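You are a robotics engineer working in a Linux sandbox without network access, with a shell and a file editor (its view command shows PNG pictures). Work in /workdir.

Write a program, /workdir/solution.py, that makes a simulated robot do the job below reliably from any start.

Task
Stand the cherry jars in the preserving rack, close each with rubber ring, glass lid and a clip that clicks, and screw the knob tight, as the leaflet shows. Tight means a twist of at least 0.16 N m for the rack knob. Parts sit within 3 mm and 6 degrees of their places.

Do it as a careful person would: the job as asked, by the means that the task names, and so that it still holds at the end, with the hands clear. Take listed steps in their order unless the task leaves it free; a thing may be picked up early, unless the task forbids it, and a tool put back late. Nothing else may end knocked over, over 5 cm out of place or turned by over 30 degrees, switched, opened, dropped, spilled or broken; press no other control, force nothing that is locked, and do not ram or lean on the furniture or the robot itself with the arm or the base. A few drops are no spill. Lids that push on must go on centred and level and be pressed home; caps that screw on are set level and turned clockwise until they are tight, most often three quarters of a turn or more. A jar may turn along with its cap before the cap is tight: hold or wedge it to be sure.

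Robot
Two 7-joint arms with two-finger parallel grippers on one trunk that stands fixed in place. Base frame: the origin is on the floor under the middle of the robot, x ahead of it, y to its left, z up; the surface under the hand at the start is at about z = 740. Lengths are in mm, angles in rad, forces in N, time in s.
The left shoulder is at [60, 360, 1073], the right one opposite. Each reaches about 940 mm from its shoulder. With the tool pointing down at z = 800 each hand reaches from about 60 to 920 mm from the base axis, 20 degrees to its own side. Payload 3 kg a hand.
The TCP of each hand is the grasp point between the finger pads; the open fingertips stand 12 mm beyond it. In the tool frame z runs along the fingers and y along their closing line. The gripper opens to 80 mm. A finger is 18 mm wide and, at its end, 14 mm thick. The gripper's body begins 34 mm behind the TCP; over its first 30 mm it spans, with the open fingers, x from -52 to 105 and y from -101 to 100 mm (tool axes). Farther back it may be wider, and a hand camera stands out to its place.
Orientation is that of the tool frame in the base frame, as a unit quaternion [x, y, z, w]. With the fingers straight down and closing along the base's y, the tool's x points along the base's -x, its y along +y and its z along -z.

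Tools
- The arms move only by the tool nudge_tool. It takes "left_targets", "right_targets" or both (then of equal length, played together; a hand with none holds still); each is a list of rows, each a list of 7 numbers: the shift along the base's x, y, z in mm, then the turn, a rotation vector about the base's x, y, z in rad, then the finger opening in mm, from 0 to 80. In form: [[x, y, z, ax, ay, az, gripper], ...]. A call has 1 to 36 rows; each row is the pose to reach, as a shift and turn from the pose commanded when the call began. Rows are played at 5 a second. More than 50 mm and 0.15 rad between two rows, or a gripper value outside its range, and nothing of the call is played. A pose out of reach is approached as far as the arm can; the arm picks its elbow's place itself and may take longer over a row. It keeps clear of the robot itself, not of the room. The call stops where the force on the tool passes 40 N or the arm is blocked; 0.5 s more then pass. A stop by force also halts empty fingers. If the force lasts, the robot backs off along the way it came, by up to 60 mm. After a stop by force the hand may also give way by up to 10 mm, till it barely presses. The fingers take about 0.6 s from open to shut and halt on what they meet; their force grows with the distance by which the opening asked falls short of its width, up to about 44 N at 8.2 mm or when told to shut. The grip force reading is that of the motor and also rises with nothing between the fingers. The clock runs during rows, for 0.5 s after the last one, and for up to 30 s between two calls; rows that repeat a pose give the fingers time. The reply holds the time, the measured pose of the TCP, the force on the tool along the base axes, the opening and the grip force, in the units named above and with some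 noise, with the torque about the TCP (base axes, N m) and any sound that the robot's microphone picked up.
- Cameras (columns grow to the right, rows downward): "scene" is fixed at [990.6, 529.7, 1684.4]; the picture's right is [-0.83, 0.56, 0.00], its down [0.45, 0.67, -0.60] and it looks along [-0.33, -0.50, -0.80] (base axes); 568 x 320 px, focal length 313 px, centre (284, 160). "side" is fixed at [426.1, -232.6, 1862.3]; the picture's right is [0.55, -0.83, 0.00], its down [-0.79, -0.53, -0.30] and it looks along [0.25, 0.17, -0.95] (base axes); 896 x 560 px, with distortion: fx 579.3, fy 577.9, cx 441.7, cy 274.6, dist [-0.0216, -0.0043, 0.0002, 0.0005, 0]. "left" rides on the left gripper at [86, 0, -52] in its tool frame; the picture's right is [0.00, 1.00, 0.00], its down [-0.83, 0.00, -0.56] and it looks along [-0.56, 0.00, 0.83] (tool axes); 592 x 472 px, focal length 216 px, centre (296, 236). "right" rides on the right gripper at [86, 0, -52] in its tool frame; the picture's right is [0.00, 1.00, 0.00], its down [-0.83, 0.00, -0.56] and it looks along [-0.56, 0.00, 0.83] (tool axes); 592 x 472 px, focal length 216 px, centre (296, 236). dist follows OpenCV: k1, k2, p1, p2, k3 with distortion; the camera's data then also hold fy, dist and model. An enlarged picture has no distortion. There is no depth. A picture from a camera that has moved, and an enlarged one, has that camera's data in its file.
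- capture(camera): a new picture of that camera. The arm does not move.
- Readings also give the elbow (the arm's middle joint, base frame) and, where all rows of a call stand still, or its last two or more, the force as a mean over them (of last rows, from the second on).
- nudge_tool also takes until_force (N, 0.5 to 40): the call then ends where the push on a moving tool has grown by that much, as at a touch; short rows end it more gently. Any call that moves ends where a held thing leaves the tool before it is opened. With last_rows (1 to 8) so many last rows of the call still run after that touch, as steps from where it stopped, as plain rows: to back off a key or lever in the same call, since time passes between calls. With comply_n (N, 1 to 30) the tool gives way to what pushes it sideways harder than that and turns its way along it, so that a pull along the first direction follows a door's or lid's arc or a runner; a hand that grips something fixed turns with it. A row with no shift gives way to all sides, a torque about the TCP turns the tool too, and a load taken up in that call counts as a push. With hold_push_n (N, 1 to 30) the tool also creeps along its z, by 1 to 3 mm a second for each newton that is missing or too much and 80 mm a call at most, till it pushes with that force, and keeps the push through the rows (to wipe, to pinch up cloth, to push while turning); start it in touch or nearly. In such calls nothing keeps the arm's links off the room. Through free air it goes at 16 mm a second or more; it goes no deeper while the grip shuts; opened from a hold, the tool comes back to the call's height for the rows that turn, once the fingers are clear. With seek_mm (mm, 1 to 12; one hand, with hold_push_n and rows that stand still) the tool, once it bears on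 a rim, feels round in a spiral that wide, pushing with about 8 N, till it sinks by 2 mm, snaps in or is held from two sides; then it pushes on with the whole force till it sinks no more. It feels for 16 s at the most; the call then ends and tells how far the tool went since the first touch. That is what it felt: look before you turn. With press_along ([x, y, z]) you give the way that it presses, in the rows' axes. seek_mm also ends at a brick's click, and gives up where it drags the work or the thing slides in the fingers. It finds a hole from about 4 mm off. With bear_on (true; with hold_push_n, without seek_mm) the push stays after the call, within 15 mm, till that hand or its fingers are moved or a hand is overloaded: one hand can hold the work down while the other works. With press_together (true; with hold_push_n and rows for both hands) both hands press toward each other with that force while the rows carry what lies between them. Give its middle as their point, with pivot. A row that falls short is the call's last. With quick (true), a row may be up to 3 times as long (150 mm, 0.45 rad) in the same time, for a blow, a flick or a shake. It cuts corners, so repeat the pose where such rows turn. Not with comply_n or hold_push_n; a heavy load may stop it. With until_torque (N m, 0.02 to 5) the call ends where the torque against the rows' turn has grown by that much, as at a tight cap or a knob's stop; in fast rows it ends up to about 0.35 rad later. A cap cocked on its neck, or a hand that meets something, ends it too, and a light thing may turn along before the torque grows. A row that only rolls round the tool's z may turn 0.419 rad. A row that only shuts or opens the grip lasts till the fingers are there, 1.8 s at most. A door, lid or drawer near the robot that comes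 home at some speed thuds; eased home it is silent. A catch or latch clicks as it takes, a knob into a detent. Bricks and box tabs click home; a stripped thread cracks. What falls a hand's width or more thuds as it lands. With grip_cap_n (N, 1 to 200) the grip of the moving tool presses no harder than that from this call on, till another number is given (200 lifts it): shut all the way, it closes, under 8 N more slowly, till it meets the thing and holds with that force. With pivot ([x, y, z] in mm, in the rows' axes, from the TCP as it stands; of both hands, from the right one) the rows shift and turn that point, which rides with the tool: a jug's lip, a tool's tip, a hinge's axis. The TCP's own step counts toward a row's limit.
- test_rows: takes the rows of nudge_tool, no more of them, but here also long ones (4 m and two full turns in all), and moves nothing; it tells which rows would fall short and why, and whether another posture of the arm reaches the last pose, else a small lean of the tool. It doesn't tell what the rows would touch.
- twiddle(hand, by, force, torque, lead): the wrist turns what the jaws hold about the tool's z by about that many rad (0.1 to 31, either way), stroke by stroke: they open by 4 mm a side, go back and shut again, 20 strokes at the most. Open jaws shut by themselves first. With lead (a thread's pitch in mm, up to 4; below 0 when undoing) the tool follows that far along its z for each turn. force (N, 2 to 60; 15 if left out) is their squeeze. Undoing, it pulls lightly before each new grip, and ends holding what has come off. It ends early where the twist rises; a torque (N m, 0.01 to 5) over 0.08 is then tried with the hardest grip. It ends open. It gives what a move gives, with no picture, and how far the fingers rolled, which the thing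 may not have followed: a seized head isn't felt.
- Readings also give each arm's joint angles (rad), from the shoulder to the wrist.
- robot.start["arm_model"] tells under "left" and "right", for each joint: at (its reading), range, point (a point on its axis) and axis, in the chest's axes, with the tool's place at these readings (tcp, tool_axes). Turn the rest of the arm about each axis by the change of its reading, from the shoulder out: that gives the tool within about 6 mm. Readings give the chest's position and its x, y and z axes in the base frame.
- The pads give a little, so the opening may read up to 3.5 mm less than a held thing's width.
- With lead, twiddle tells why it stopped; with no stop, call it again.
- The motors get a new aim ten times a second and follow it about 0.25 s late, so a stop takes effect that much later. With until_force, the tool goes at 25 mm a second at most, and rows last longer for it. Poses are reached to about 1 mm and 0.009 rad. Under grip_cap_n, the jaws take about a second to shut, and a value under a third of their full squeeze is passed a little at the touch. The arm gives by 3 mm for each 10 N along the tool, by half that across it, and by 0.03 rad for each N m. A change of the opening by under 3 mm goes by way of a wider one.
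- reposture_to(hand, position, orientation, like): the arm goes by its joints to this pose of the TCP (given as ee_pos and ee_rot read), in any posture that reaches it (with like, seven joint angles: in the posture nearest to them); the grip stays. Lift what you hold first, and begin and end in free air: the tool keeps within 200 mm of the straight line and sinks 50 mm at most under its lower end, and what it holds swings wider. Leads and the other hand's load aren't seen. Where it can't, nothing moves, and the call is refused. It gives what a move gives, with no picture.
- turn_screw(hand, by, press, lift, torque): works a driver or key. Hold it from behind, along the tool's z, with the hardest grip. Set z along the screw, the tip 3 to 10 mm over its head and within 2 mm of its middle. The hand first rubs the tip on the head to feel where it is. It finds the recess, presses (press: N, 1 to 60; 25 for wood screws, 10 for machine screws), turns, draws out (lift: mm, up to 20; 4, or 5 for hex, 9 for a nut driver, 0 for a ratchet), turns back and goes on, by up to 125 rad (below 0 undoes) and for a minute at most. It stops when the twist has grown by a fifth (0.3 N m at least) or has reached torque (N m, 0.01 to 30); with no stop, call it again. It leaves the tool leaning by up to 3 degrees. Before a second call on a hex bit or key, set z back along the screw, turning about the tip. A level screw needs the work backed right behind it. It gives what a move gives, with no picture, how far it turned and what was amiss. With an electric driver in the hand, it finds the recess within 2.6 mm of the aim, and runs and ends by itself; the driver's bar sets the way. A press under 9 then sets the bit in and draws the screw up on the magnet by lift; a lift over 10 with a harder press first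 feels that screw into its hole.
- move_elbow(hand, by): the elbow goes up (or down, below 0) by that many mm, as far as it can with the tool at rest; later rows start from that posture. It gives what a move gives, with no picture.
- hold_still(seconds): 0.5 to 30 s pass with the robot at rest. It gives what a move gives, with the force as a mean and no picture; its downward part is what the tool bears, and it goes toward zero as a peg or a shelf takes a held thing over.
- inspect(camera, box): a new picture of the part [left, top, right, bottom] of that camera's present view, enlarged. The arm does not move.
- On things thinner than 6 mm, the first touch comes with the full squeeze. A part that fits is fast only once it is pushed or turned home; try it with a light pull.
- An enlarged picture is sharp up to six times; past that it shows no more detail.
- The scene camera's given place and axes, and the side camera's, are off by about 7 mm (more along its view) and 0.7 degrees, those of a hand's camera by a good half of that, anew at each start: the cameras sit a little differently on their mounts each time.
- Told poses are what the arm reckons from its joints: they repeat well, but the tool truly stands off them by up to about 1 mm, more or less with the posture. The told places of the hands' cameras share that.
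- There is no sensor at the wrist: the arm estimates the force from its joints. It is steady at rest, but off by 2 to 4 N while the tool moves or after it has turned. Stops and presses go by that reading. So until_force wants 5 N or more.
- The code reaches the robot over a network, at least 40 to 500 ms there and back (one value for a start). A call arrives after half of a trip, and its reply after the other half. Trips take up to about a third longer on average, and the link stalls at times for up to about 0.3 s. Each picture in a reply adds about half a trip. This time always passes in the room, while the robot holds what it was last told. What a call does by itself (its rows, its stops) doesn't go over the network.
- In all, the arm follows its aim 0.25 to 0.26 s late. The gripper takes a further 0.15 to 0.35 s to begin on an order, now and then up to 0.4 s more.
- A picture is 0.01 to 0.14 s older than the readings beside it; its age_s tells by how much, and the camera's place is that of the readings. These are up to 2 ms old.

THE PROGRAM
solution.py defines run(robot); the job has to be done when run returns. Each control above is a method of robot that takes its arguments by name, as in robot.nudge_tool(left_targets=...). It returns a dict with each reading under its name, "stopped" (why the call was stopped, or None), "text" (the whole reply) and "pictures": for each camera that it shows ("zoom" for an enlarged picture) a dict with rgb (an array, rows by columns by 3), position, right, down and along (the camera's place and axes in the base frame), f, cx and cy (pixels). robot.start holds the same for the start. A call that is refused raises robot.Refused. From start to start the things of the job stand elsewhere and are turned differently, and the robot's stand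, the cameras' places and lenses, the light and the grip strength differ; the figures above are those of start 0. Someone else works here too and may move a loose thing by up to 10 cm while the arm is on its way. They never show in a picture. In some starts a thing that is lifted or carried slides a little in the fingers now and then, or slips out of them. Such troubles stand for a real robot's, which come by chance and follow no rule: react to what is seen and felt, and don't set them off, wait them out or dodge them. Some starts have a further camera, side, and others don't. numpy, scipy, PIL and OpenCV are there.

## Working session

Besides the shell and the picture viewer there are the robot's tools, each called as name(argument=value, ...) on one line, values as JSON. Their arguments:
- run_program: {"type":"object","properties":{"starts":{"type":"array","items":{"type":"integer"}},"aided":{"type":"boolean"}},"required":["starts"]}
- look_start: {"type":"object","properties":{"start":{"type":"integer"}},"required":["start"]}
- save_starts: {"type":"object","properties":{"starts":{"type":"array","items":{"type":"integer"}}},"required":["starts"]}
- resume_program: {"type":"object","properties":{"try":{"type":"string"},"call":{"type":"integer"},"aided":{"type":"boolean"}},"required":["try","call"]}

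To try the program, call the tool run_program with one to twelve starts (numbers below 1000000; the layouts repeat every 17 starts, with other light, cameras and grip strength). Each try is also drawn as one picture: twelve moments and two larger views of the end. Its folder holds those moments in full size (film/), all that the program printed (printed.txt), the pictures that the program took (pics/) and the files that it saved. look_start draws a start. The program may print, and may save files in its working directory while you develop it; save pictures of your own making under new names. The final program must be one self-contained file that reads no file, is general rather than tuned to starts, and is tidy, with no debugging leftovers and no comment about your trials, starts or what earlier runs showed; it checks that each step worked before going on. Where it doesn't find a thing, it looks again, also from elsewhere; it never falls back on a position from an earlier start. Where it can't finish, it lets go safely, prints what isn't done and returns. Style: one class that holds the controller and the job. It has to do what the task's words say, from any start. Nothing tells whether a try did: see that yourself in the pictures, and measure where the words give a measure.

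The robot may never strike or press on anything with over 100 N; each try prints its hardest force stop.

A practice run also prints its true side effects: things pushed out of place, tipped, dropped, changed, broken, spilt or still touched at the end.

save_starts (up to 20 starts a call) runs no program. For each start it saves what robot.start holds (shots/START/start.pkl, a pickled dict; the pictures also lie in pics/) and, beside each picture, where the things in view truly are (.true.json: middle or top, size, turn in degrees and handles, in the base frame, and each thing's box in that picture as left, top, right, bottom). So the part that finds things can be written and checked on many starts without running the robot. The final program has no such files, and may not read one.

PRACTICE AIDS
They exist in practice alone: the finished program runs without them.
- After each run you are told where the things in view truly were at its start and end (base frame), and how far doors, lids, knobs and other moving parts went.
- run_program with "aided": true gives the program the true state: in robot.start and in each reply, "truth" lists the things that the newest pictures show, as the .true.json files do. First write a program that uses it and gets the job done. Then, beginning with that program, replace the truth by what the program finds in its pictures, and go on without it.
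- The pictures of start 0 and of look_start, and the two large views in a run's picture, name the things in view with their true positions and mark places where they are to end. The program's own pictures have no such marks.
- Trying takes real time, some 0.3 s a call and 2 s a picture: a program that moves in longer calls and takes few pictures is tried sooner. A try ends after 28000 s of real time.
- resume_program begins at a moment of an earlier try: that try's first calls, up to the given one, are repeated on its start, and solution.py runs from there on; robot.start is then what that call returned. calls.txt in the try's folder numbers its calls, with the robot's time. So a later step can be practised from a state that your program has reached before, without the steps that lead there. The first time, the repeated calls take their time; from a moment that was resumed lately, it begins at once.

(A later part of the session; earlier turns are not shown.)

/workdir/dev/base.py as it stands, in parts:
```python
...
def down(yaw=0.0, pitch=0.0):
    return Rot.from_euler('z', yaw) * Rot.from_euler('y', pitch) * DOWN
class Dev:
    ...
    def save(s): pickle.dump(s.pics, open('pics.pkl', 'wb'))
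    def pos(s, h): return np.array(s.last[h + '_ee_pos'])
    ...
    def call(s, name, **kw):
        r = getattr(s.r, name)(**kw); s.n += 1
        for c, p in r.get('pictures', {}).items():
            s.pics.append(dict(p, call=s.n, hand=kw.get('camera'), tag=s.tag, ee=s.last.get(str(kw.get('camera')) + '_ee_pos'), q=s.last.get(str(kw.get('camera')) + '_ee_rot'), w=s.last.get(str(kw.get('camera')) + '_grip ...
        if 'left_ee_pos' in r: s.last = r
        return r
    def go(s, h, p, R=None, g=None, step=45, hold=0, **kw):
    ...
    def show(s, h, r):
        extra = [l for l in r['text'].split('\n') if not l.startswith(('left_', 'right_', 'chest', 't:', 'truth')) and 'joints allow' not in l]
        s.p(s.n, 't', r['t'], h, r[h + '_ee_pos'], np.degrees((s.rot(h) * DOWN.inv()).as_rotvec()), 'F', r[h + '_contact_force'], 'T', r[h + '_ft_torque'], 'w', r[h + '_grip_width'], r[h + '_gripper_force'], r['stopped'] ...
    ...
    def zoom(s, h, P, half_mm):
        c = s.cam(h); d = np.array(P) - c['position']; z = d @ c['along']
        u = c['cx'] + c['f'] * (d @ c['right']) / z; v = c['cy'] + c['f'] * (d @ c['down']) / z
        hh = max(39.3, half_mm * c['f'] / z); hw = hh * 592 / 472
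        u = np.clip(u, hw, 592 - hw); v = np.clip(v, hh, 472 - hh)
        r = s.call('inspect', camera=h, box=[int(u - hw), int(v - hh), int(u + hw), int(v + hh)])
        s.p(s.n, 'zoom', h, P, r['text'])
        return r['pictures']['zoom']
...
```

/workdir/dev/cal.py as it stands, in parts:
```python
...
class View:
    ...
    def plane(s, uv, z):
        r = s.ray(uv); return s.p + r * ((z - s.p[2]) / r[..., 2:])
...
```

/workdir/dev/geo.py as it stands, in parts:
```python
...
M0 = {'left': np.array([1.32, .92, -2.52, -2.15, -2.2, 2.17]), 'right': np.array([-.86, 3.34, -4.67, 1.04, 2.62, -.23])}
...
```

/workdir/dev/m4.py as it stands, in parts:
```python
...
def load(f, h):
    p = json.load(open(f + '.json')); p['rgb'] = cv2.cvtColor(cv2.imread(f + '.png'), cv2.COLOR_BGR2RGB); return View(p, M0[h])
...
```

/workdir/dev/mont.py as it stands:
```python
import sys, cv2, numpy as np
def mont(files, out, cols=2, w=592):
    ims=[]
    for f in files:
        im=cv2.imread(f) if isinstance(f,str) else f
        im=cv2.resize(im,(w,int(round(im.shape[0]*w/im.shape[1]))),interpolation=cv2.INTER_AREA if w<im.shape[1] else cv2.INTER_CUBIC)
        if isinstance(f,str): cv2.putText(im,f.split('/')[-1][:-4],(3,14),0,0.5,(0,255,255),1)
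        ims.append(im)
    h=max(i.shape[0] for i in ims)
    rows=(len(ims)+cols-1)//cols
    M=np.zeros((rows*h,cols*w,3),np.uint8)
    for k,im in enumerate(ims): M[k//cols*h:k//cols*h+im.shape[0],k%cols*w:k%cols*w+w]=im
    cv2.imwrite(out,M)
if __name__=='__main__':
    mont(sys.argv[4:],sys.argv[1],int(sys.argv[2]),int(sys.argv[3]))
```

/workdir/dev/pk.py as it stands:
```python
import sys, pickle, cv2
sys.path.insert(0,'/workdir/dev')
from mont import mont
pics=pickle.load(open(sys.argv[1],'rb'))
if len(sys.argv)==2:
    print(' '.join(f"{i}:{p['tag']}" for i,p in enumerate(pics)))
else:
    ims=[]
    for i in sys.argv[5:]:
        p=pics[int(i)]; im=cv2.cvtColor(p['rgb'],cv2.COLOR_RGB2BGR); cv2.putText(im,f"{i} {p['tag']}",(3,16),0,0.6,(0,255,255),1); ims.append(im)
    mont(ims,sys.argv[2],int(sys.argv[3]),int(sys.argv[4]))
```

View /tmp/a.png

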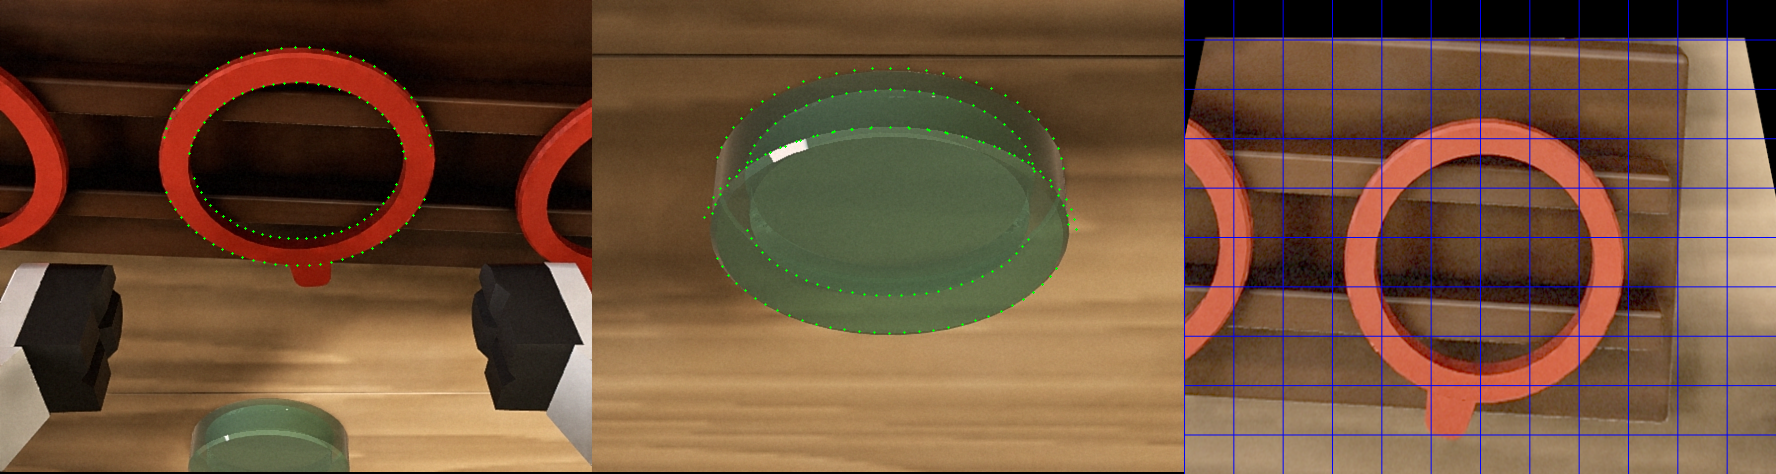

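View /tmp/b.png

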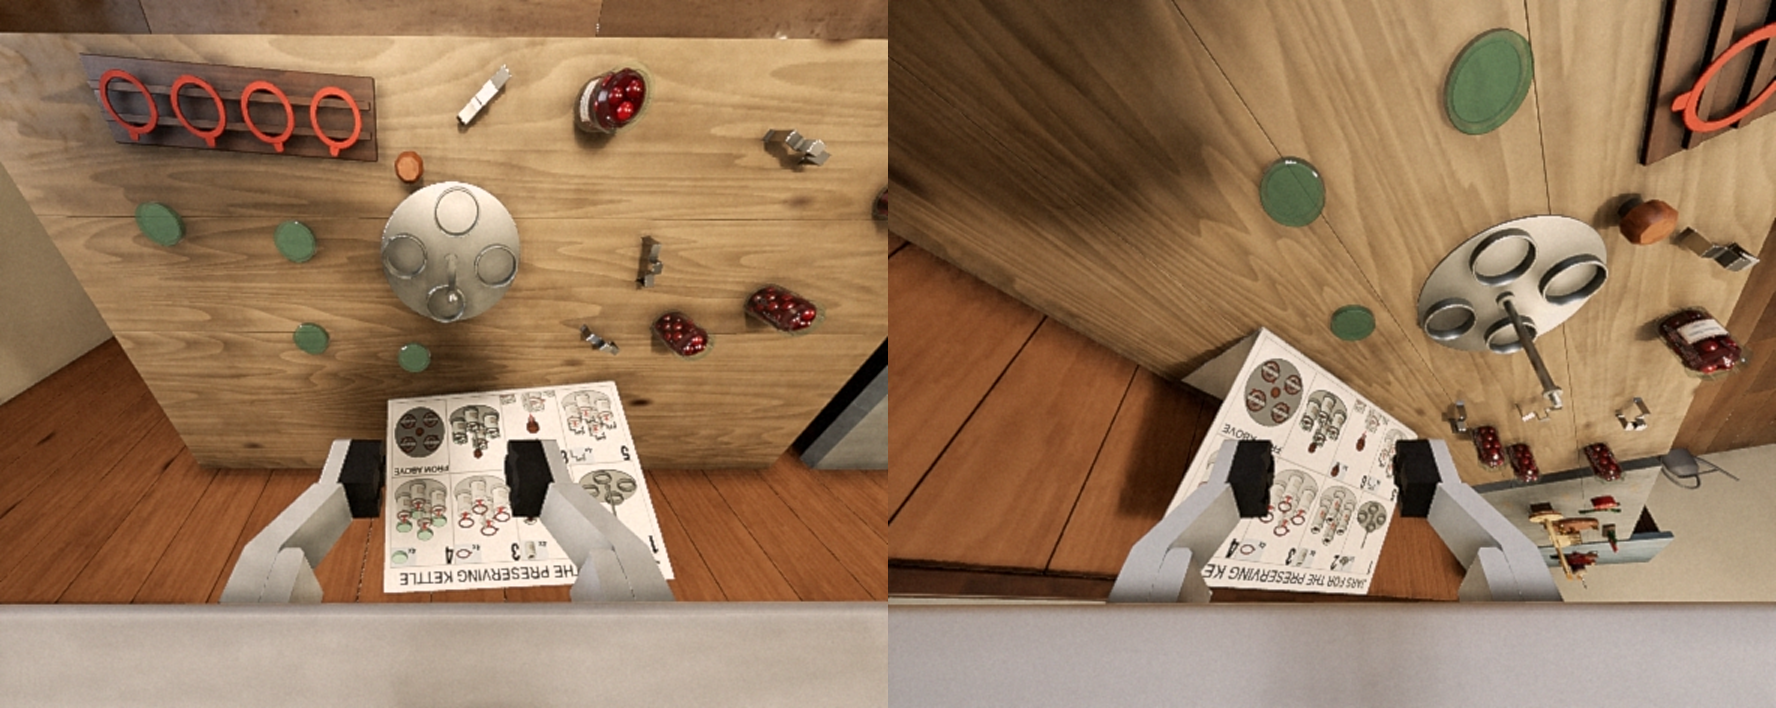

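```bash
cd /workdir/dev; python3 - <<'EOF'
from geo import *
P = pickle.load(open('/workdir/runs/006_start0/pics.pkl', 'rb'))
a,b=[View(p,M0['right']) for p in P]
print('foot', a.plane(np.array([388,400])/1.5,740), a.plane(np.array([614,381])/1.5,740), b.plane(np.array([374,328])/1.5,740), 'back', b.plane(np.array([294,383])/1.5,740))
for z in (920,940,960,980): print(z, a.plane(np.array([674,578])/1.5,z), b.plane(np.array([479,593])/1.5,z), a.plane(np.array([384,591])/1.5,z))
print('table', a.plane(np.array([[0,33],[880,39],[203,465],[765,468],[0,178],[887,330]])/1.5,740))
EOF
cat > e5.py <<'EOF'
def run(robot):
    d = Dev(robot)
    T = lambda n: [t for t in robot.start['truth'] if t['name'] == n]
    yaw = -0.025
    C = np.array([698.0, 10.1])
    seats = [C + 65 * np.array([math.cos(yaw + a), math.sin(yaw + a)]) for a in np.radians([-45, 45, -135, 135])]
    def grip(h, g, cap=None):
        d.grip[h] = g
        kw = {} if cap is None else dict(grip_cap_n=cap)
        r = d.call('nudge_tool', **{h + '_targets': [[0, 0, 0, 0, 0, 0, g]] * 2}, **kw); d.show(h, r); return r
    def pick(h, p, y, g0, cap):
        d.go(h, [*d.pos(h)[:2], 990])
        d.go(h, [p[0], p[1], 990], down(y), g0)
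        d.go(h, [p[0], p[1], p[2] + 30], down(y), hold=1)
        d.go(h, p, down(y), step=15, hold=1)
        grip(h, 0, cap)
        d.go(h, [p[0], p[1], 990], down(y))
    def place(h, s, z, y, g0, name, dz, half, f=8, hover=25):
        d.go(h, [*s, 990], down(y))
        d.go(h, [*s, z + hover], down(y), hold=1)
        d.tag = name + '_hover'; d.zoom(h, [*s, z + dz + hover / 2], half)
        d.go(h, [*s, z + 6], down(y), step=10, hold=1)
        d.go(h, [*s, z - 4], down(y), step=2, hold=1, until_force=f)
        d.show(h, d.call('hold_still', seconds=0.5))
        if g0 is None: return
        grip(h, g0)
        d.go(h, [*s, z + 40], down(y), hold=1)
        d.tag = name + '_done'; d.zoom(h, [*s, z + dz], half)
        d.go(h, [*s, 990], down(y))
    d.go('right', [500, -450, 1080])
    for s, p in zip(seats, ([627, 491], [774, 397], [817, 266], [534, 75])):
        pick('left', [*p, 798], 0, 70, 30); place('left', s, 802, 0, 60, 'jar', -35, 65, hover=35)
    d.go('left', [500, 450, 1080])
    for s, t in zip(seats, T('rubber jar ring')):
        a = math.radians(t['yaw']); p = np.array(t['centre'][:2]) - 4.5 * np.array([math.cos(a), math.sin(a)])
        pick('right', [*p, 767], -0.06, 62, 15); place('right', s, 744 + 72 + 11, 0, 62, 'ring', -10, 45)
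    d.go('right', [600, -300, 1080])
    r = d.call('capture', camera='right')
    d.p(r['truth'])
    d.save()
EOF
cd ..; cat dev/base.py dev/e5.py > solution.py
```

```text
foot [ 989.44 -205.26  740.  ] [940.59 216.41 740.  ] [ 990.69 -200.23  740.  ] back [1188.38 -172.46  740.  ]
920 [1302.57  367.28  920.  ] [2250.92 2458.14  920.  ] [1367.9  -222.72  920.  ]
940 [1251.25  334.78  940.  ] [1976.21 1933.61  940.  ] [1312.04 -214.24  940.  ]
960 [1199.94  302.28  960.  ] [1701.5  1409.07  960.  ] [1256.19 -205.76  960.  ]
980 [1148.62  269.78  980.  ] [1426.79  884.54  980.  ] [1200.33 -197.28  980.  ]
table [[ 478.71 -563.76  740.  ]
 [ 479.11  358.29  740.  ]
 [1188.63 -642.8   740.  ]
 [1193.57  637.96  740.  ]
 [ 613.03 -665.54  740.  ]
 [ 830.22  637.06  740.  ]]
```

run_program(starts=[0], aided=true)

```text
start 0: the program ran to its end; ended at 197 s after 132 calls; force stops 0; side effects: none; picture: runs/007_start0/film.png
truly, at the start (base frame, mm): preserving rack middle [697.0, 10.0, 813.0], turned -91.0 degrees; small cherry jar middle [534.0, 75.0, 780.0], turned -2.0 degrees; rubber jar ring middle [554.0, -222.0, 757.0], turned -13.0 degrees; glass jar lid middle [883.0, -150.0, 746.0], turned -10.0 degrees; small cherry jar middle [774.0, 397.0, 780.0], turned 148.0 degrees; rubber jar ring middle [550.0, -296.0, 757.0], turned 7.0 degrees; glass jar lid middle [666.0, -482.0, 746.0], turned -80.0 degrees; small cherry jar middle [627.0, 491.0, 780.0], turned 169.0 degrees; rubber jar ring middle [545.0, -371.0, 757.0], turned 2.0 degrees; glass jar lid middle [846.0, -319.0, 746.0], turned 149.0 degrees; small cherry jar middle [817.0, 266.0, 780.0], turned 169.0 degrees; rubber jar ring middle [541.0, -447.0, 757.0],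 turned -18.0 degrees; glass jar lid middle [688.0, -305.0, 746.0], turned -59.0 degrees; spring clip middle [529.0, -57.0, 761.0], turned 132.0 degrees; spring clip middle [713.0, 189.0, 761.0], turned -170.0 degrees; spring clip middle [841.0, 158.0, 761.0], turned -120.0 degrees
truly, at the end (base frame, mm): preserving rack middle [698.0, 10.0, 813.0], turned -91.0 degrees; small cherry jar middle [654.0, 58.0, 784.0], turned -2.0 degrees; rubber jar ring middle [748.0, -37.0, 817.0], turned -9.0 degrees; glass jar lid middle [883.0, -150.0, 746.0], turned -10.0 degrees; small cherry jar middle [746.0, 56.0, 784.0], turned 147.0 degrees; rubber jar ring middle [750.0, 56.0, 817.0], turned 10.0 degrees; glass jar lid middle [666.0, -482.0, 746.0], turned -80.0 degrees; small cherry jar middle [744.0, -36.0, 784.0], turned 168.0 degrees; rubber jar ring middle [656.0, -34.0, 817.0], turned 4.0 degrees; glass jar lid middle [846.0, -319.0, 746.0], turned 149.0 degrees; small cherry jar middle [651.0, -34.0, 784.0], turned 168.0 degrees; rubber jar ring middle [658.0, 57.0, 817.0], turned -15.0 degrees; glass jar lid middle [688.0, -305.0, 746.0], turned -59.0 degrees; spring clip middle [529.0, -57.0, 761.0], turned 132.0 degrees; spring clip middle [713.0, 189.0, 761.0], turned -170.0 degrees; spring clip middle [841.0, 158.0, 761.0], turned -120.0 degrees
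```

```bash
cd /workdir; python3 dev/pk.py runs/007_start0/pics.pkl; grep -v zoom runs/007_start0/log.txt | awk '($1>=9 && $1<=15) || ($1>=25 && $1<=28) || ($1>=68 && $1<=80) || ($1>=84&&$1<=86) || ($1>=91 && $1<=93)|| ($1>=101 && $1<=102)|| ($1>=107 && $1<=109)' | cut -c1-200; python3 dev/pk.py runs/007_start0/pics.pkl /tmp/a.png 3 592 0 2 6 8 10 11
```

```text
0:jar_hover 1:jar_done 2:jar_hover 3:jar_done 4:jar_hover 5:jar_done 6:jar_hover 7:jar_done 8:ring_hover 9:ring_done 10:ring_hover 11:ring_done 12:ring_hover 13:ring_done 14:ring_hover 15:ring_done 16:ring_done
9 t 18.2 left [743.2, -37.2, 837.9] [0.11 0.   0.  ] F [-0.4, 0.2, -2.3] T [-0.07, 0.18, -0.06] w 50.8 26.9 None [] []
11 t 19.9 left [742.0, -37.0, 807.3] [0.   0.34 0.  ] F [-1.7, 0.9, -2.3] T [-0.1, 0.06, -0.03] w 50.8 27.3 None [] []
12 t 21.8 left [742.7, -36.8, 801.6] [0.11 0.   0.11] F [-0.9, -0.9, -2.5] T [0.0, 0.15, -0.1] w 50.8 26.7 stopped in row 6 (left hand): the force on the tool changed by as much as was asked; the comm
13 t 22.9 left [742.8, -37.0, 801.8] [ 0.23 -0.11  0.11] F [-0.4, -0.6, -2.3] T [0.03, 0.17, -0.08] w 50.8 26.8 None [] []
14 t 24.2 left [742.8, -37.0, 801.7] [ 0.23 -0.11  0.11] F [-1.1, -0.1, 0.0] T [-0.02, 0.11, -0.25] w 59.8 0.0 None [] []
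15 t 25.2 left [743.0, -37.0, 842.2] [ 0.11 -0.11  0.11] F [-0.3, -1.5, -0.8] T [0.05, 0.21, -0.14] w 59.8 0.0 None [] []
25 t 42.3 left [745.0, 55.6, 836.9] [ 0.23 -0.34  0.11] F [-1.8, -0.5, -3.6] T [0.11, -0.22, -0.1] w 51.1 26.5 None [] []
27 t 43.9 left [745.0, 54.6, 808.7] [ 0.    0.34 -0.34] F [-0.2, -1.2, -2.3] T [0.17, 0.14, -0.01] w 51.1 26.5 None [] []
28 t 46.2 left [745.1, 54.8, 802.7] [0.   0.11 0.23] F [0.6, -0.4, -2.7] T [0.04, -0.01, 0.03] w 51.1 26.4 stopped in row 7 (left hand): the force on the tool changed by as much as was asked; the comm
68 t 103.8 right [549.4, -222.1, 989.1] [ 0.11 -0.23 -3.09] F [-0.4, -0.2, -0.6] T [-0.18, 0.05, 0.07] w 61.9 0.0 None [] []
69 t 105.7 right [549.4, -221.8, 796.4] [-0.11  0.34 -3.44] F [-0.5, -0.1, 0.5] T [-0.19, 0.06, 0.11] w 61.9 0.2 None [] []
70 t 106.9 right [549.6, -220.8, 767.9] [ 0.11 -0.34 -3.44] F [-0.1, -0.1, -0.1] T [-0.18, -0.13, 0.11] w 61.9 0.3 None [] []
71 t 108.6 right [549.7, -220.7, 768.0] [ 0.11 -0.34 -3.44] F [0.3, 0.1, -0.3] T [-0.2, -0.14, 0.1] w 54.9 13.0 None [] []
72 t 110.2 right [549.8, -221.6, 989.1] [ 0.   -0.11 -3.44] F [-0.9, 0.1, 0.0] T [-0.21, -0.06, -0.01] w 54.9 11.9 None [] []
73 t 112.1 right [742.5, -36.2, 990.2] [-0.34  0.46 -0.34] F [-1.3, -1.2, 0.7] T [-0.07, -0.05, 0.08] w 54.9 12.8 None [] []
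74 t 113.7 right [742.8, -37.6, 852.3] [ 0.23 -0.11  0.  ] F [-0.7, 0.2, -0.8] T [-0.17, -0.19, 0.06] w 54.9 12.1 None [] []
76 t 115.2 right [742.5, -36.3, 832.6] [ 0.23 -0.11  0.  ] F [-1.6, 0.0, 1.2] T [-0.16, -0.38, 0.0] w 54.9 12.4 None [] []
77 t 117.0 right [743.9, -36.7, 828.0] [0.23 0.   0.  ] F [-1.5, -0.3, 7.3] T [0.11, 0.19, -0.05] w 54.9 12.5 None [] []
78 t 118.2 right [743.9, -36.7, 827.9] [0.23 0.   0.  ] F [-1.5, -0.1, 7.2] T [0.11, 0.17, -0.04] w 54.9 12.6 None [] []
79 t 120.0 right [743.9, -36.8, 828.0] [0.34 0.   0.  ] F [-0.1, -0.1, -0.1] T [-0.1, 0.09, -0.01] w 61.9 0.1 None [] []
80 t 121.1 right [742.4, -37.6, 862.6] [-0.46 -0.11  0.  ] F [0.8, 0.6, -1.4] T [-0.03, 0.18, 0.08] w 61.9 0.2 None [] []
84 t 126.4 right [546.3, -296.0, 990.0] [-0.34  0.11 -3.44] F [1.9, 1.0, -0.4] T [-0.1, 0.52, -0.06] w 61.9 0.0 None [] []
85 t 129.0 right [545.0, -297.4, 796.8] [ 0.11  0.   -3.55] F [1.5, -0.4, -1.4] T [0.13, 0.53, 0.04] w 61.9 0.0 None [] []
86 t 130.2 right [545.0, -296.1, 767.5] [ 0.11  0.   -3.55] F [1.1, -0.1, -0.9] T [0.12, 0.32, 0.01] w 61.9 0.0 None [] []
92 t 139.5 right [745.4, 55.7, 833.3] [ 0.   -0.34  0.  ] F [1.2, -0.9, -1.4] T [-0.06, 0.4, -0.06] w 54.9 11.7 None [] []
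93 t 141.8 right [745.8, 55.2, 827.8] [0.34 0.23 0.11] F [-0.6, 1.1, -1.2] T [-0.14, -0.03, -0.02] w 54.9 11.9 stopped in row 7 (right hand): the force on the tool changed by as much as was asked; the
101 t 152.9 right [540.7, -371.1, 796.9] [ 0.    0.23 -3.55] F [0.1, 1.4, 0.2] T [-0.05, 0.07, 0.04] w 61.9 0.0 None [] []
102 t 154.1 right [541.2, -370.7, 767.3] [ 0.    0.23 -3.67] F [0.4, 0.7, 0.3] T [-0.08, -0.12, 0.04] w 61.9 0.1 None [] []
108 t 165.0 right [651.1, -35.2, 832.8] [ 0.    0.34 -0.34] F [-0.4, 0.4, 0.6] T [0.02, 0.01, 0.04] w 54.2 12.9 None [] []
109 t 166.9 right [651.1, -34.6, 828.0] [0.46 0.   0.11] F [0.7, -1.1, -0.7] T [0.1, 0.02, -0.04] w 54.2 13.1 stopped in row 6 (right hand): the force on the tool changed by as much as was asked; the 
```

View /tmp/a.png

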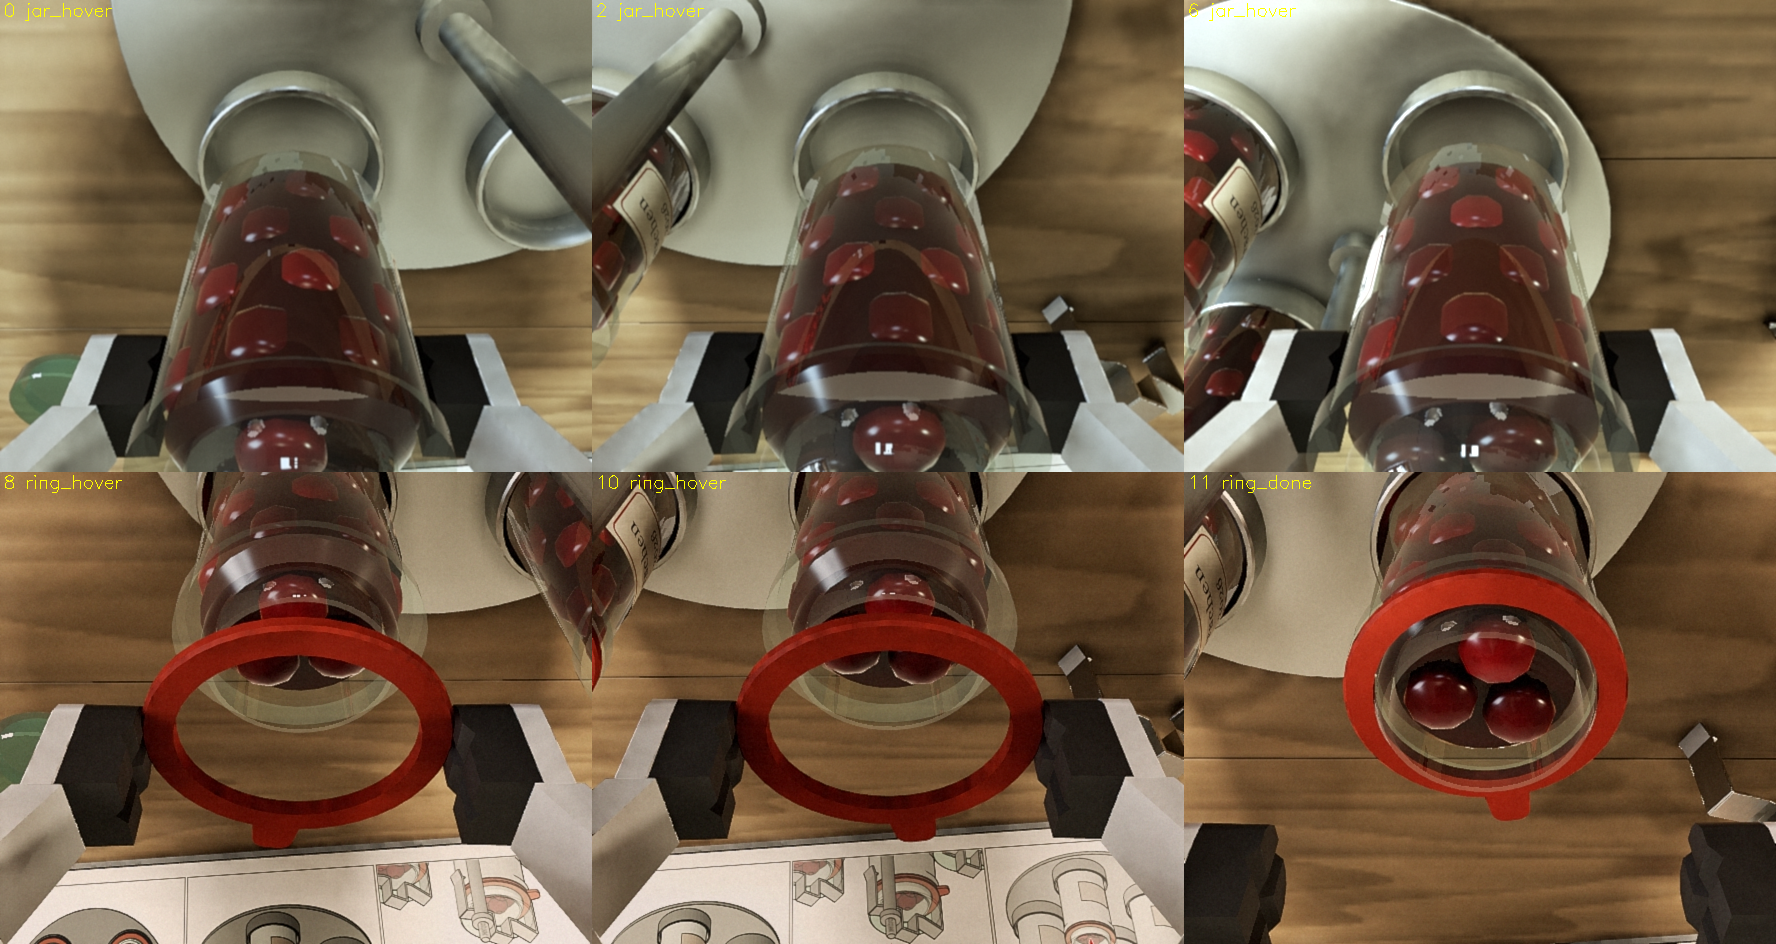

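```bash
cd /workdir; grep -v zoom runs/007_start0/log.txt | awk '$1==12' | cut -c100-700; tail -2 runs/007_start0/calls.txt; python3 - <<'EOF'
s=open('dev/e5.py').read()
head=s[:s.index("    d.go('right', [500, -450, 1080])")]
head=head.replace("C = np.array([698.0, 10.1])","C = np.array([698.4, 10.7])")
open('dev/e6.py','w').write(head+'''
    def near(h, n, p):
        r = d.call('capture', camera=h)
        ts = [t for t in r['truth'] if t['name'] == n]
        t = min(ts, key=lambda t: np.hypot(t['centre'][0] - p[0], t['centre'][1] - p[1]))
        d.p('near', t)
        return t
    for s, p in zip(seats[:3], ([688, -305], [666, -482], [846, -319])):
        d.go('right', [p[0] - 20, p[1], 900], down(), 72)
        t = near('right', 'glass jar lid', p)
        pick('right', [*t['centre'][:2], 754], 0, 72, 20); place('right', s, 744 + 75 + 14, 0, 64, 'lid', -8, 45)
    d.go('right', [500, -450, 1080])
    for s, p, y, y2 in zip(seats[:3], ([713, 189], [529, -57], [841, 158]), (-80, 42, -30), (0, 0.5, -1.57)):
        pick('left', [*p, 784], math.radians(y), 30, 40)
        z = 744 + 87 - 27.3 + 44
        d.go('left', [*s, 990], down(y2))
        d.go('left', [*s, z + 40], down(y2), hold=1)
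        d.tag = 'clip_hover'; d.zoom('left', [*s, z], 50)
        d.go('left', [*s, z + 28], down(y2), step=8, hold=1)
        for dz in (24, 20, 16, 12, 8, 5, 2, 0, -2, -4):
            d.go('left', [*s, z + dz], down(y2), step=2, hold=2)
            if dz in (20, 8, -2): d.tag = 'clip_%d' % dz; d.zoom('left', [*s, z - 20], 45)
        grip('left', 30)
        d.go('left', [*s, z + 40], down(y2), hold=1)
        d.tag = 'clip_done'; d.zoom('left', [*s, z - 20], 45)
        d.go('left', [*s, 990], down(y2))
    d.go('left', [500, 450, 1080])
    pick('right', [595, -139.5, 771], 0, 55, 30)
    d.go('right', [*C, 990], down(0))
    d.go('right', [*C, 887 + 31 + 15], down(0), hold=1)
    d.tag = 'knob_hover'; d.zoom('right', [*C, 905], 35)
    d.go('right', [*C, 887 + 31 - 10], down(0), step=2, hold=1, until_force=6)
    d.tag = 'knob_on'; d.zoom('right', [*C, 895], 35)
    d.p('MARK', d.n)
    for k in range(3):
        r = d.call('twiddle', hand='right', by=31, force=15, torque=0.25, lead=1.25); d.show('right', r)
        d.tag = 'knob_tw'; d.zoom('right', [*C, 895], 35)
    d.go('right', [*C, 990], None, 60)
    d.save()
''')
EOF
cat dev/base.py dev/e6.py > solution.py
```

```text
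.8 26.7 stopped in row 6 (left hand): the force on the tool changed by as much as was asked; the commanded pose now lies on the row's line, as far along as the tool got ["stopped in row 6 (left hand): the force on the tool changed by as much as was asked; the commanded pose now lies on the row's line, as far along as the tool got"] []
131 197.1 s nudge_tool
132 197.3 s capture
```

resume_program(try="007_start0", call=132, aided=true)

```text
start 0: the program ran to its end; ended at 580 s after 155 calls; force stops 0; side effects: none; picture: runs/008_start0/film.png
truly, at the start (base frame, mm): preserving rack middle [697.0, 10.0, 813.0], turned -91.0 degrees; small cherry jar middle [534.0, 75.0, 780.0], turned -2.0 degrees; rubber jar ring middle [554.0, -222.0, 757.0], turned -13.0 degrees; glass jar lid middle [883.0, -150.0, 746.0], turned -10.0 degrees; small cherry jar middle [774.0, 397.0, 780.0], turned 148.0 degrees; rubber jar ring middle [550.0, -296.0, 757.0], turned 7.0 degrees; glass jar lid middle [666.0, -482.0, 746.0], turned -80.0 degrees; small cherry jar middle [627.0, 491.0, 780.0], turned 169.0 degrees; rubber jar ring middle [545.0, -371.0, 757.0], turned 2.0 degrees; glass jar lid middle [846.0, -319.0, 746.0], turned 149.0 degrees; small cherry jar middle [817.0, 266.0, 780.0], turned 169.0 degrees; rubber jar ring middle [541.0, -447.0, 757.0], turned -18.0 degrees; glass jar lid middle [688.0, -305.0, 746.0], turned -59.0 degrees; spring clip middle [529.0, -57.0, 761.0], turned 132.0 degrees; spring clip middle [713.0, 189.0, 761.0], turned -170.0 degrees; spring clip middle [841.0, 158.0, 761.0], turned -120.0 degrees
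truly, at the end (base frame, mm): preserving rack middle [698.0, 10.0, 813.0], turned -91.0 degrees; small cherry jar middle [654.0, 58.0, 784.0], turned -2.0 degrees; rubber jar ring middle [748.0, -37.0, 817.0], turned -9.0 degrees; glass jar lid middle [883.0, -150.0, 746.0], turned -10.0 degrees; small cherry jar middle [746.0, 56.0, 784.0], turned 147.0 degrees; rubber jar ring middle [750.0, 57.0, 817.0], turned 10.0 degrees; glass jar lid middle [745.0, 57.0, 825.0], turned -81.0 degrees; small cherry jar middle [744.0, -36.0, 784.0], turned 168.0 degrees; rubber jar ring middle [656.0, -34.0, 817.0], turned 4.0 degrees; glass jar lid middle [653.0, -34.0, 825.0], turned 149.0 degrees; small cherry jar middle [652.0, -34.0, 784.0], turned 168.0 degrees; rubber jar ring middle [658.0, 57.0, 817.0], turned -15.0 degrees; glass jar lid middle [743.0, -36.0, 825.0], turned -59.0 degrees; spring clip middle [746.0, 56.0, 826.0], turned 119.0 degrees; spring clip middle [744.0, -36.0, 826.0], turned -90.0 degrees; spring clip middle [841.0, 158.0, 761.0], turned -120.0 degrees
```

```bash
cd /workdir; python3 dev/pk.py runs/008_start0/pics.pkl; grep -v -e zoom -e near runs/008_start0/log.txt | sed -e 's/stopped in row.*\["/["/; s/ T \[[^]]*\]//; s/None \[\] \[\]//; s/: the force on the tool changed.*//' | awk '($1>=7 && $1<=15) || ($1>=59 && $1<=76) || ($1>=88 && $1<=102) || ($1>=114 && $1<=118)|| $1>=142' | cut -c1-330
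```

```text
0: 1:lid_hover 2:lid_done 3:lid_done 4:lid_hover 5:lid_done 6:lid_done 7:lid_hover 8:lid_done 9:clip_hover 10:clip_20 11:clip_8 12:clip_-2 13:clip_done 14:clip_hover 15:clip_20 16:clip_8 17:clip_-2 18:clip_done 19:clip_hover 20:clip_20 21:clip_8 22:clip_-2 23:clip_done 24:knob_hover 25:knob_on 26:knob_tw 27:knob_tw 28:knob_tw
7 t 206.6 right [688.1, -305.5, 754.5] [ 0.    0.11 -0.23] F [0.4, 2.4, 0.7] w 54.9 17.0 
8 t 208.5 right [687.6, -305.0, 989.1] [ 0.    0.23 -0.23] F [-0.3, 2.2, -1.6] w 54.9 17.4 
9 t 210.5 right [744.1, -36.7, 990.5] [0.   0.   0.34] F [0.3, 1.2, -0.9] w 54.9 17.3 
10 t 212.0 right [743.2, -36.0, 858.3] [0.11 0.   0.34] F [-0.2, 2.0, -1.0] w 54.9 17.0 
12 t 213.5 right [743.0, -35.9, 838.8] [ 0.11  0.   -0.23] F [0.4, 1.3, -0.3] w 54.9 16.8 
13 t 215.4 right [743.4, -36.1, 833.6] [ 0.    0.   -0.23] F [-2.3, -0.5, 6.5] w 54.9 17.3 
14 t 216.5 right [743.3, -36.1, 833.6] [ 0.   -0.23 -0.23] F [-1.0, 0.5, 5.7] w 54.9 16.6 
15 t 218.2 right [743.4, -36.1, 833.6] [ 0.   -0.11 -0.23] F [0.0, 0.3, -0.1] w 64.0 0.0 
59 t 283.2 left [713.3, 189.3, 784.4] [  0.12  -0.12 -79.61] F [-2.5, -0.8, 0.6] w 29.7 0.1 
60 t 284.6 left [713.3, 189.2, 784.6] [  0.    0.  -79.7] F [-2.3, -1.0, 0.3] w 14.7 44.3 
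61 t 286.5 left [712.7, 188.8, 990.5] [  0.    -0.12 -80.18] F [-2.0, -1.1, -0.3] w 14.7 44.2 
62 t 289.1 left [743.7, -36.4, 989.2] [ 0.   -0.11 -0.34] F [-0.5, 1.5, -0.9] w 14.7 43.8 
63 t 290.6 left [743.1, -36.2, 887.5] [0.11 0.23 0.57] F [-1.0, 0.6, 0.3] w 14.7 44.0 
65 t 292.0 left [743.0, -36.3, 876.2] [-0.23 -0.23  0.  ] F [-0.9, 0.1, 0.2] w 14.7 43.9 
66 t 293.7 left [742.8, -36.5, 871.2] [0.11 0.23 0.  ] F [-1.6, -0.1, -0.4] w 14.7 43.9 
67 t 295.1 left [744.0, -36.8, 867.7] [-0.23 -0.23  0.  ] F [-1.2, -0.7, 0.6] w 14.7 43.8 
69 t 297.0 left [743.1, -36.4, 864.1] [0.11 0.23 0.  ] F [-1.5, -0.6, 0.2] w 14.7 44.6 
70 t 298.6 left [743.1, -36.3, 860.0] [0.11 0.23 0.  ] F [-1.9, -0.5, -0.2] w 14.7 43.9 
71 t 300.3 left [743.2, -36.2, 855.2] [-0.23 -0.23  0.  ] F [-2.5, 0.9, 0.8] w 14.7 43.7 
73 t 301.9 left [743.1, -36.3, 852.8] [-0.23 -0.23  0.  ] F [-2.6, 0.2, 0.5] w 14.7 43.8 
74 t 303.4 left [743.0, -36.3, 849.9] [0.11 0.23 0.  ] F [-1.6, 0.8, 1.3] w 14.7 43.8 
75 t 304.8 left [743.2, -37.2, 849.1] [0.11 0.   0.  ] F [-3.0, -0.5, 2.7] w 14.7 44.2 None ['heard: snap'] []
76 t 306.3 left [743.5, -36.9, 849.0] [-0.11  0.11  0.  ] F [-5.3, -0.4, 8.6] w 14.7 43.3 
88 t 321.7 left [528.8, -56.9, 989.1] [ 0.23  0.   42.09] F [0.1, 1.2, 1.1] w 14.7 44.0 
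89 t 323.5 left [745.1, 54.3, 990.6] [-0.12  0.23 28.6 ] F [0.4, 0.7, 0.1] w 14.7 44.3 
90 t 325.0 left [745.0, 57.0, 886.7] [ 0.12 -0.23 28.6 ] F [0.4, 1.5, -0.3] w 14.7 44.1 
92 t 326.4 left [746.3, 55.1, 876.5] [-0.35  0.   28.6 ] F [-0.4, -0.1, 1.8] w 14.7 43.9 
93 t 328.1 left [745.6, 55.5, 871.8] [ 0.46  0.   28.6 ] F [-0.3, 1.1, 1.4] w 14.7 43.9 
94 t 329.7 left [745.2, 55.3, 867.2] [-0.35  0.   28.6 ] F [-1.7, 1.6, 0.7] w 14.7 44.1 
96 t 331.4 left [745.4, 55.5, 864.0] [-0.35  0.   28.6 ] F [-1.4, 2.0, 1.6] w 14.7 44.0 
97 t 333.0 left [745.9, 55.3, 859.7] [ 0.46  0.   28.6 ] F [-0.9, 2.6, 1.3] w 14.7 43.9 
98 t 334.7 left [745.7, 56.2, 855.6] [ 0.   0.  28.6] F [-0.8, 1.2, 1.5] w 14.7 44.5 
100 t 336.4 left [744.9, 55.1, 852.8] [ 0.   0.  28.6] F [-1.2, 0.7, 1.0] w 14.7 44.2 
101 t 337.8 left [745.7, 55.8, 850.3] [ 0.    0.12 28.6 ] F [-1.9, 0.7, 1.5] w 14.7 43.8 
102 t 339.2 left [745.5, 55.3, 848.9] [-0.12  0.23 28.6 ] F [-3.1, 1.8, 5.1] w 14.7 43.7 None ['heard: snap'] []
114 t 354.8 left [838.6, 159.1, 804.3] [  0.12   0.23 -29.8 ] F [-1.7, 0.9, 0.4] w 0.0 34.1 
115 t 356.3 left [838.8, 158.4, 940.3] [  0.    -0.23 -29.91] F [-0.8, 1.0, 1.4] w 0.0 33.7 None ['left hand out of reach, approached as far as the arm can: row 4 (row 4: the arm is stretched; short by 13.0 mm and 0.0 rad)'] []
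116 t 358.7 left [651.3, -34.3, 990.3] [  0.38  -0.25 -90.16] F [-1.9, 0.1, -0.4] w 0.0 33.9 
117 t 360.1 left [651.6, -34.3, 887.6] [ -0.51   0.13 -90.  ] F [-3.3, 0.1, 0.0] w 0.0 33.8 
142 t 393.0 right [594.8, -139.7, 771.2] [0.   0.   0.11] F [0.6, -0.7, -0.6] w 32.9 27.3 
143 t 394.7 right [595.1, -139.6, 989.1] [0.   0.11 0.11] F [0.6, -0.6, -2.3] w 32.9 27.5 
144 t 397.1 right [698.5, 10.7, 991.1] [ 0.   -0.34 -0.34] F [1.2, -0.3, -0.7] w 32.9 27.2 
145 t 399.1 right [698.3, 11.3, 933.1] [0. 0. 0.] F [0.8, -0.6, -0.2] w 32.9 27.2 
147 t 402.3 right [697.9, 10.3, 916.3] [0.   0.11 0.  ] F [-1.3, 0.1, 0.9] w 32.9 26.6 ["stopped in row 12 (right hand)
MARK 148
149 t 469.9 right [698.2, 10.3, 913.5] [ -0.12  -0.12 -81.24] F [-1.8, -0.4, -0.4] w 51.4 0.1 None ['fingers rolled: 17.104', 'strokes: 6'] []
151 t 537.9 right [698.2, 11.0, 911.4] [  0.75   0.25 -82.3 ] F [-1.4, 0.1, 0.2] w 51.1 0.0 None ['fingers rolled: 15.708', 'strokes: 6'] []
153 t 578.5 right [698.5, 10.2, 910.1] [ -0.11  -0.23 -10.78] F [-0.9, -0.7, -0.3] w 50.8 0.1 the twist at the wrist rose to the torque asked for ['fingers rolled: 5.445', 'strokes: 4', 'stopped: the twist at the wrist rose to the torque asked for'] []
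155 t 579.8 right [698.4, 10.4, 989.4] [ -0.11  -0.23 -10.78] F [-0.4, -0.1, -0.9] w 59.5 0.0 
```

```bash
cd /workdir; python3 dev/pk.py runs/008_start0/pics.pkl /tmp/a.png 4 480 1 2 9 11 12 13 24 25 26 27 28 19
```

```text
(no output)
```

View /tmp/a.png

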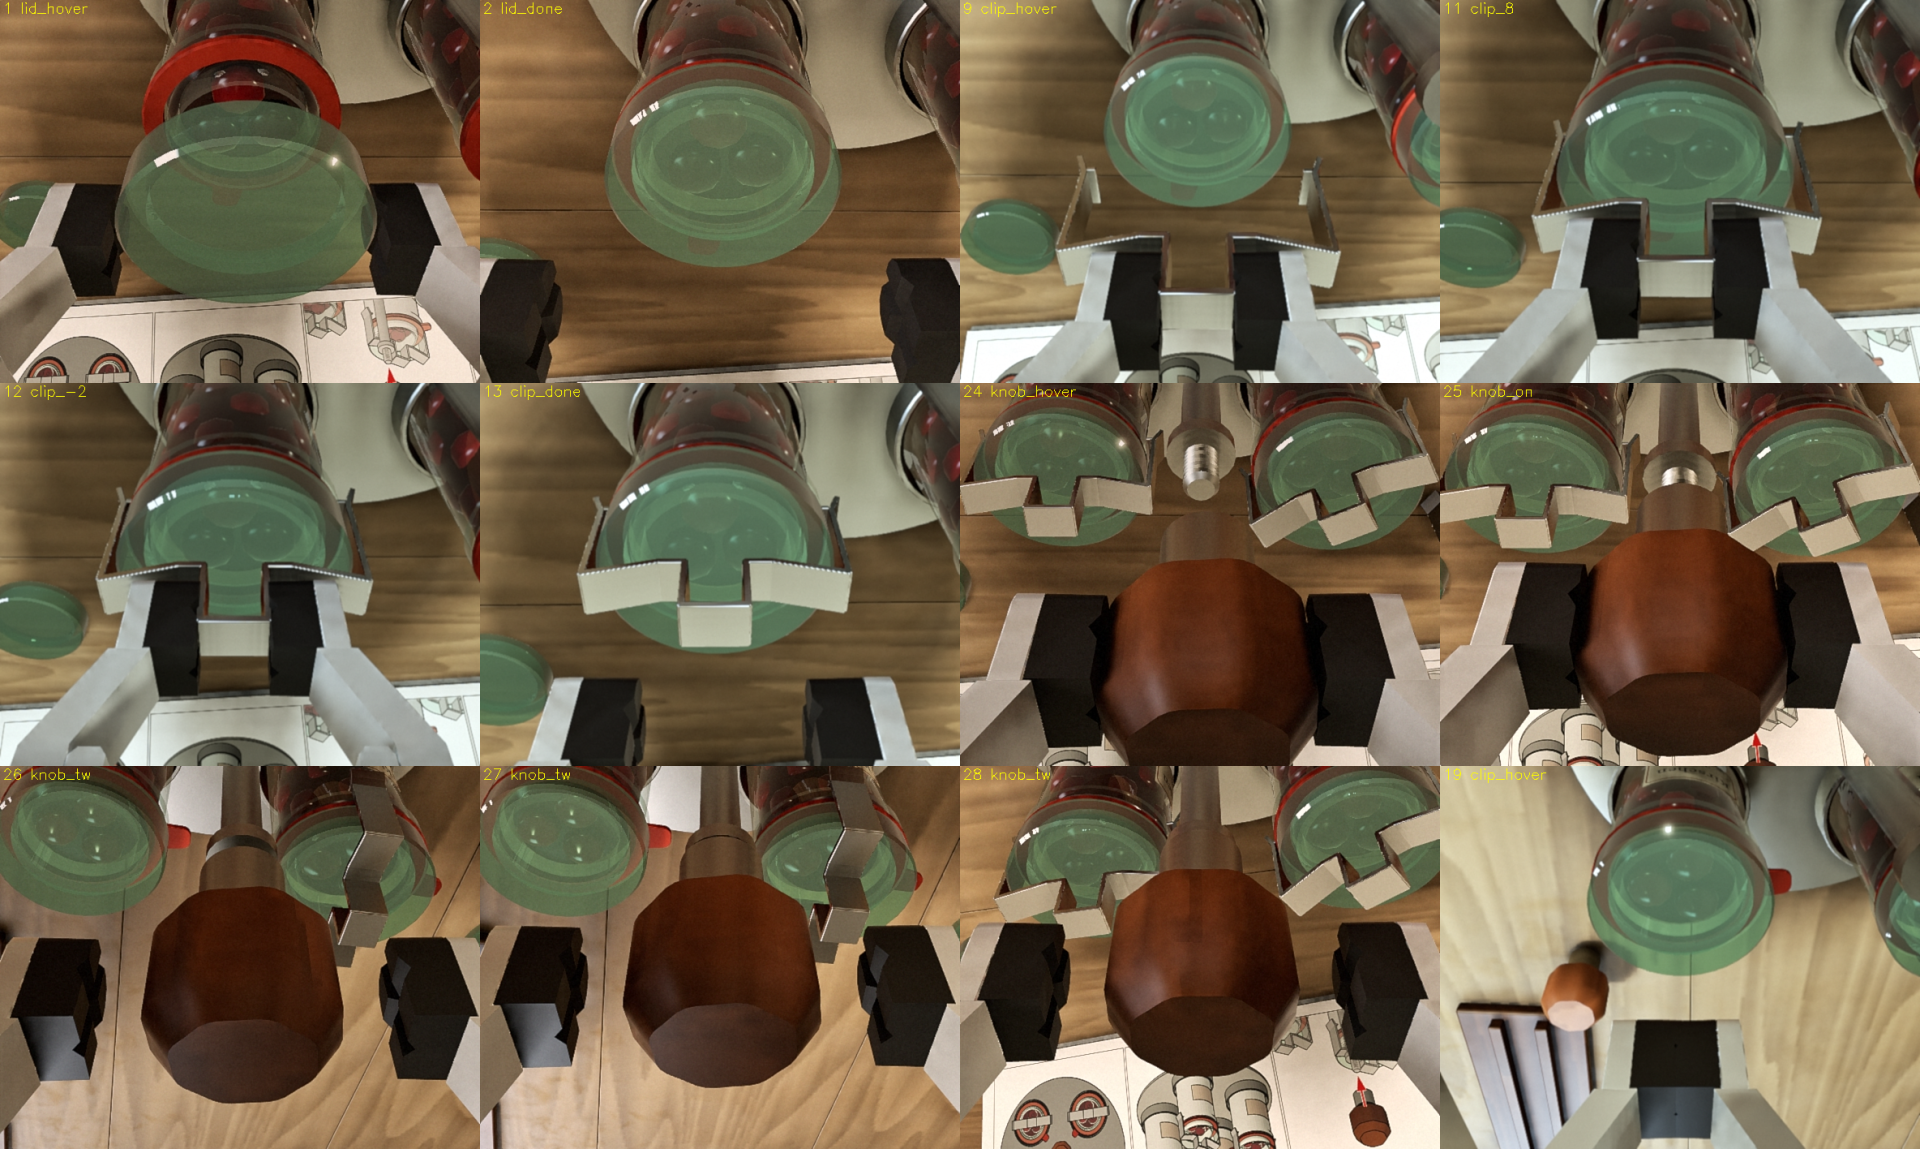

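```bash
cd /workdir; cat > dev/e7.py <<'EOF'
def run(robot):
    d = Dev(robot)
    truth = {}
    def keep(r):
        for t in r.get('truth') or []: truth[(t['name'], tuple(t['centre']))] = t
    keep(robot.start)
    for h, s in (('left', 1), ('right', -1)):
        d.go(h, [*d.pos(h)[:2], 1150])
        d.go(h, [450, s * 560, 1150], down())
    for h, s in (('left', 1), ('right', -1)):
        for k, (x, y) in enumerate(((560, 430), (680, 230), (540, 40))):
            d.go(h, [x, s * y, 1150], down(0, 0.2), hold=1)
            d.tag = 'wide'; keep(d.call('capture', camera=h))
            d.tag = 'mid'; keep(d.call('inspect', camera=h, box=[99, 0, 493, 314]))
            if k == 0:
                d.tag = 'f80'; d.call('inspect', camera=h, box=[156, 220, 436, 443])
                d.call('nudge_tool', **{h + '_targets': [[0] * 6 + [12]] * 2})
                d.tag = 'f12'; d.call('inspect', camera=h, box=[226, 264, 366, 376])
                d.call('nudge_tool', **{h + '_targets': [[0] * 6 + [80]] * 2})
        d.go(h, [450, s * 560, 1150], down())
    d.save()
    json.dump(list(truth.values()), open('truth.json', 'w'))
EOF
cat dev/base.py dev/e7.py > solution.py
```

```text
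(no output)
```

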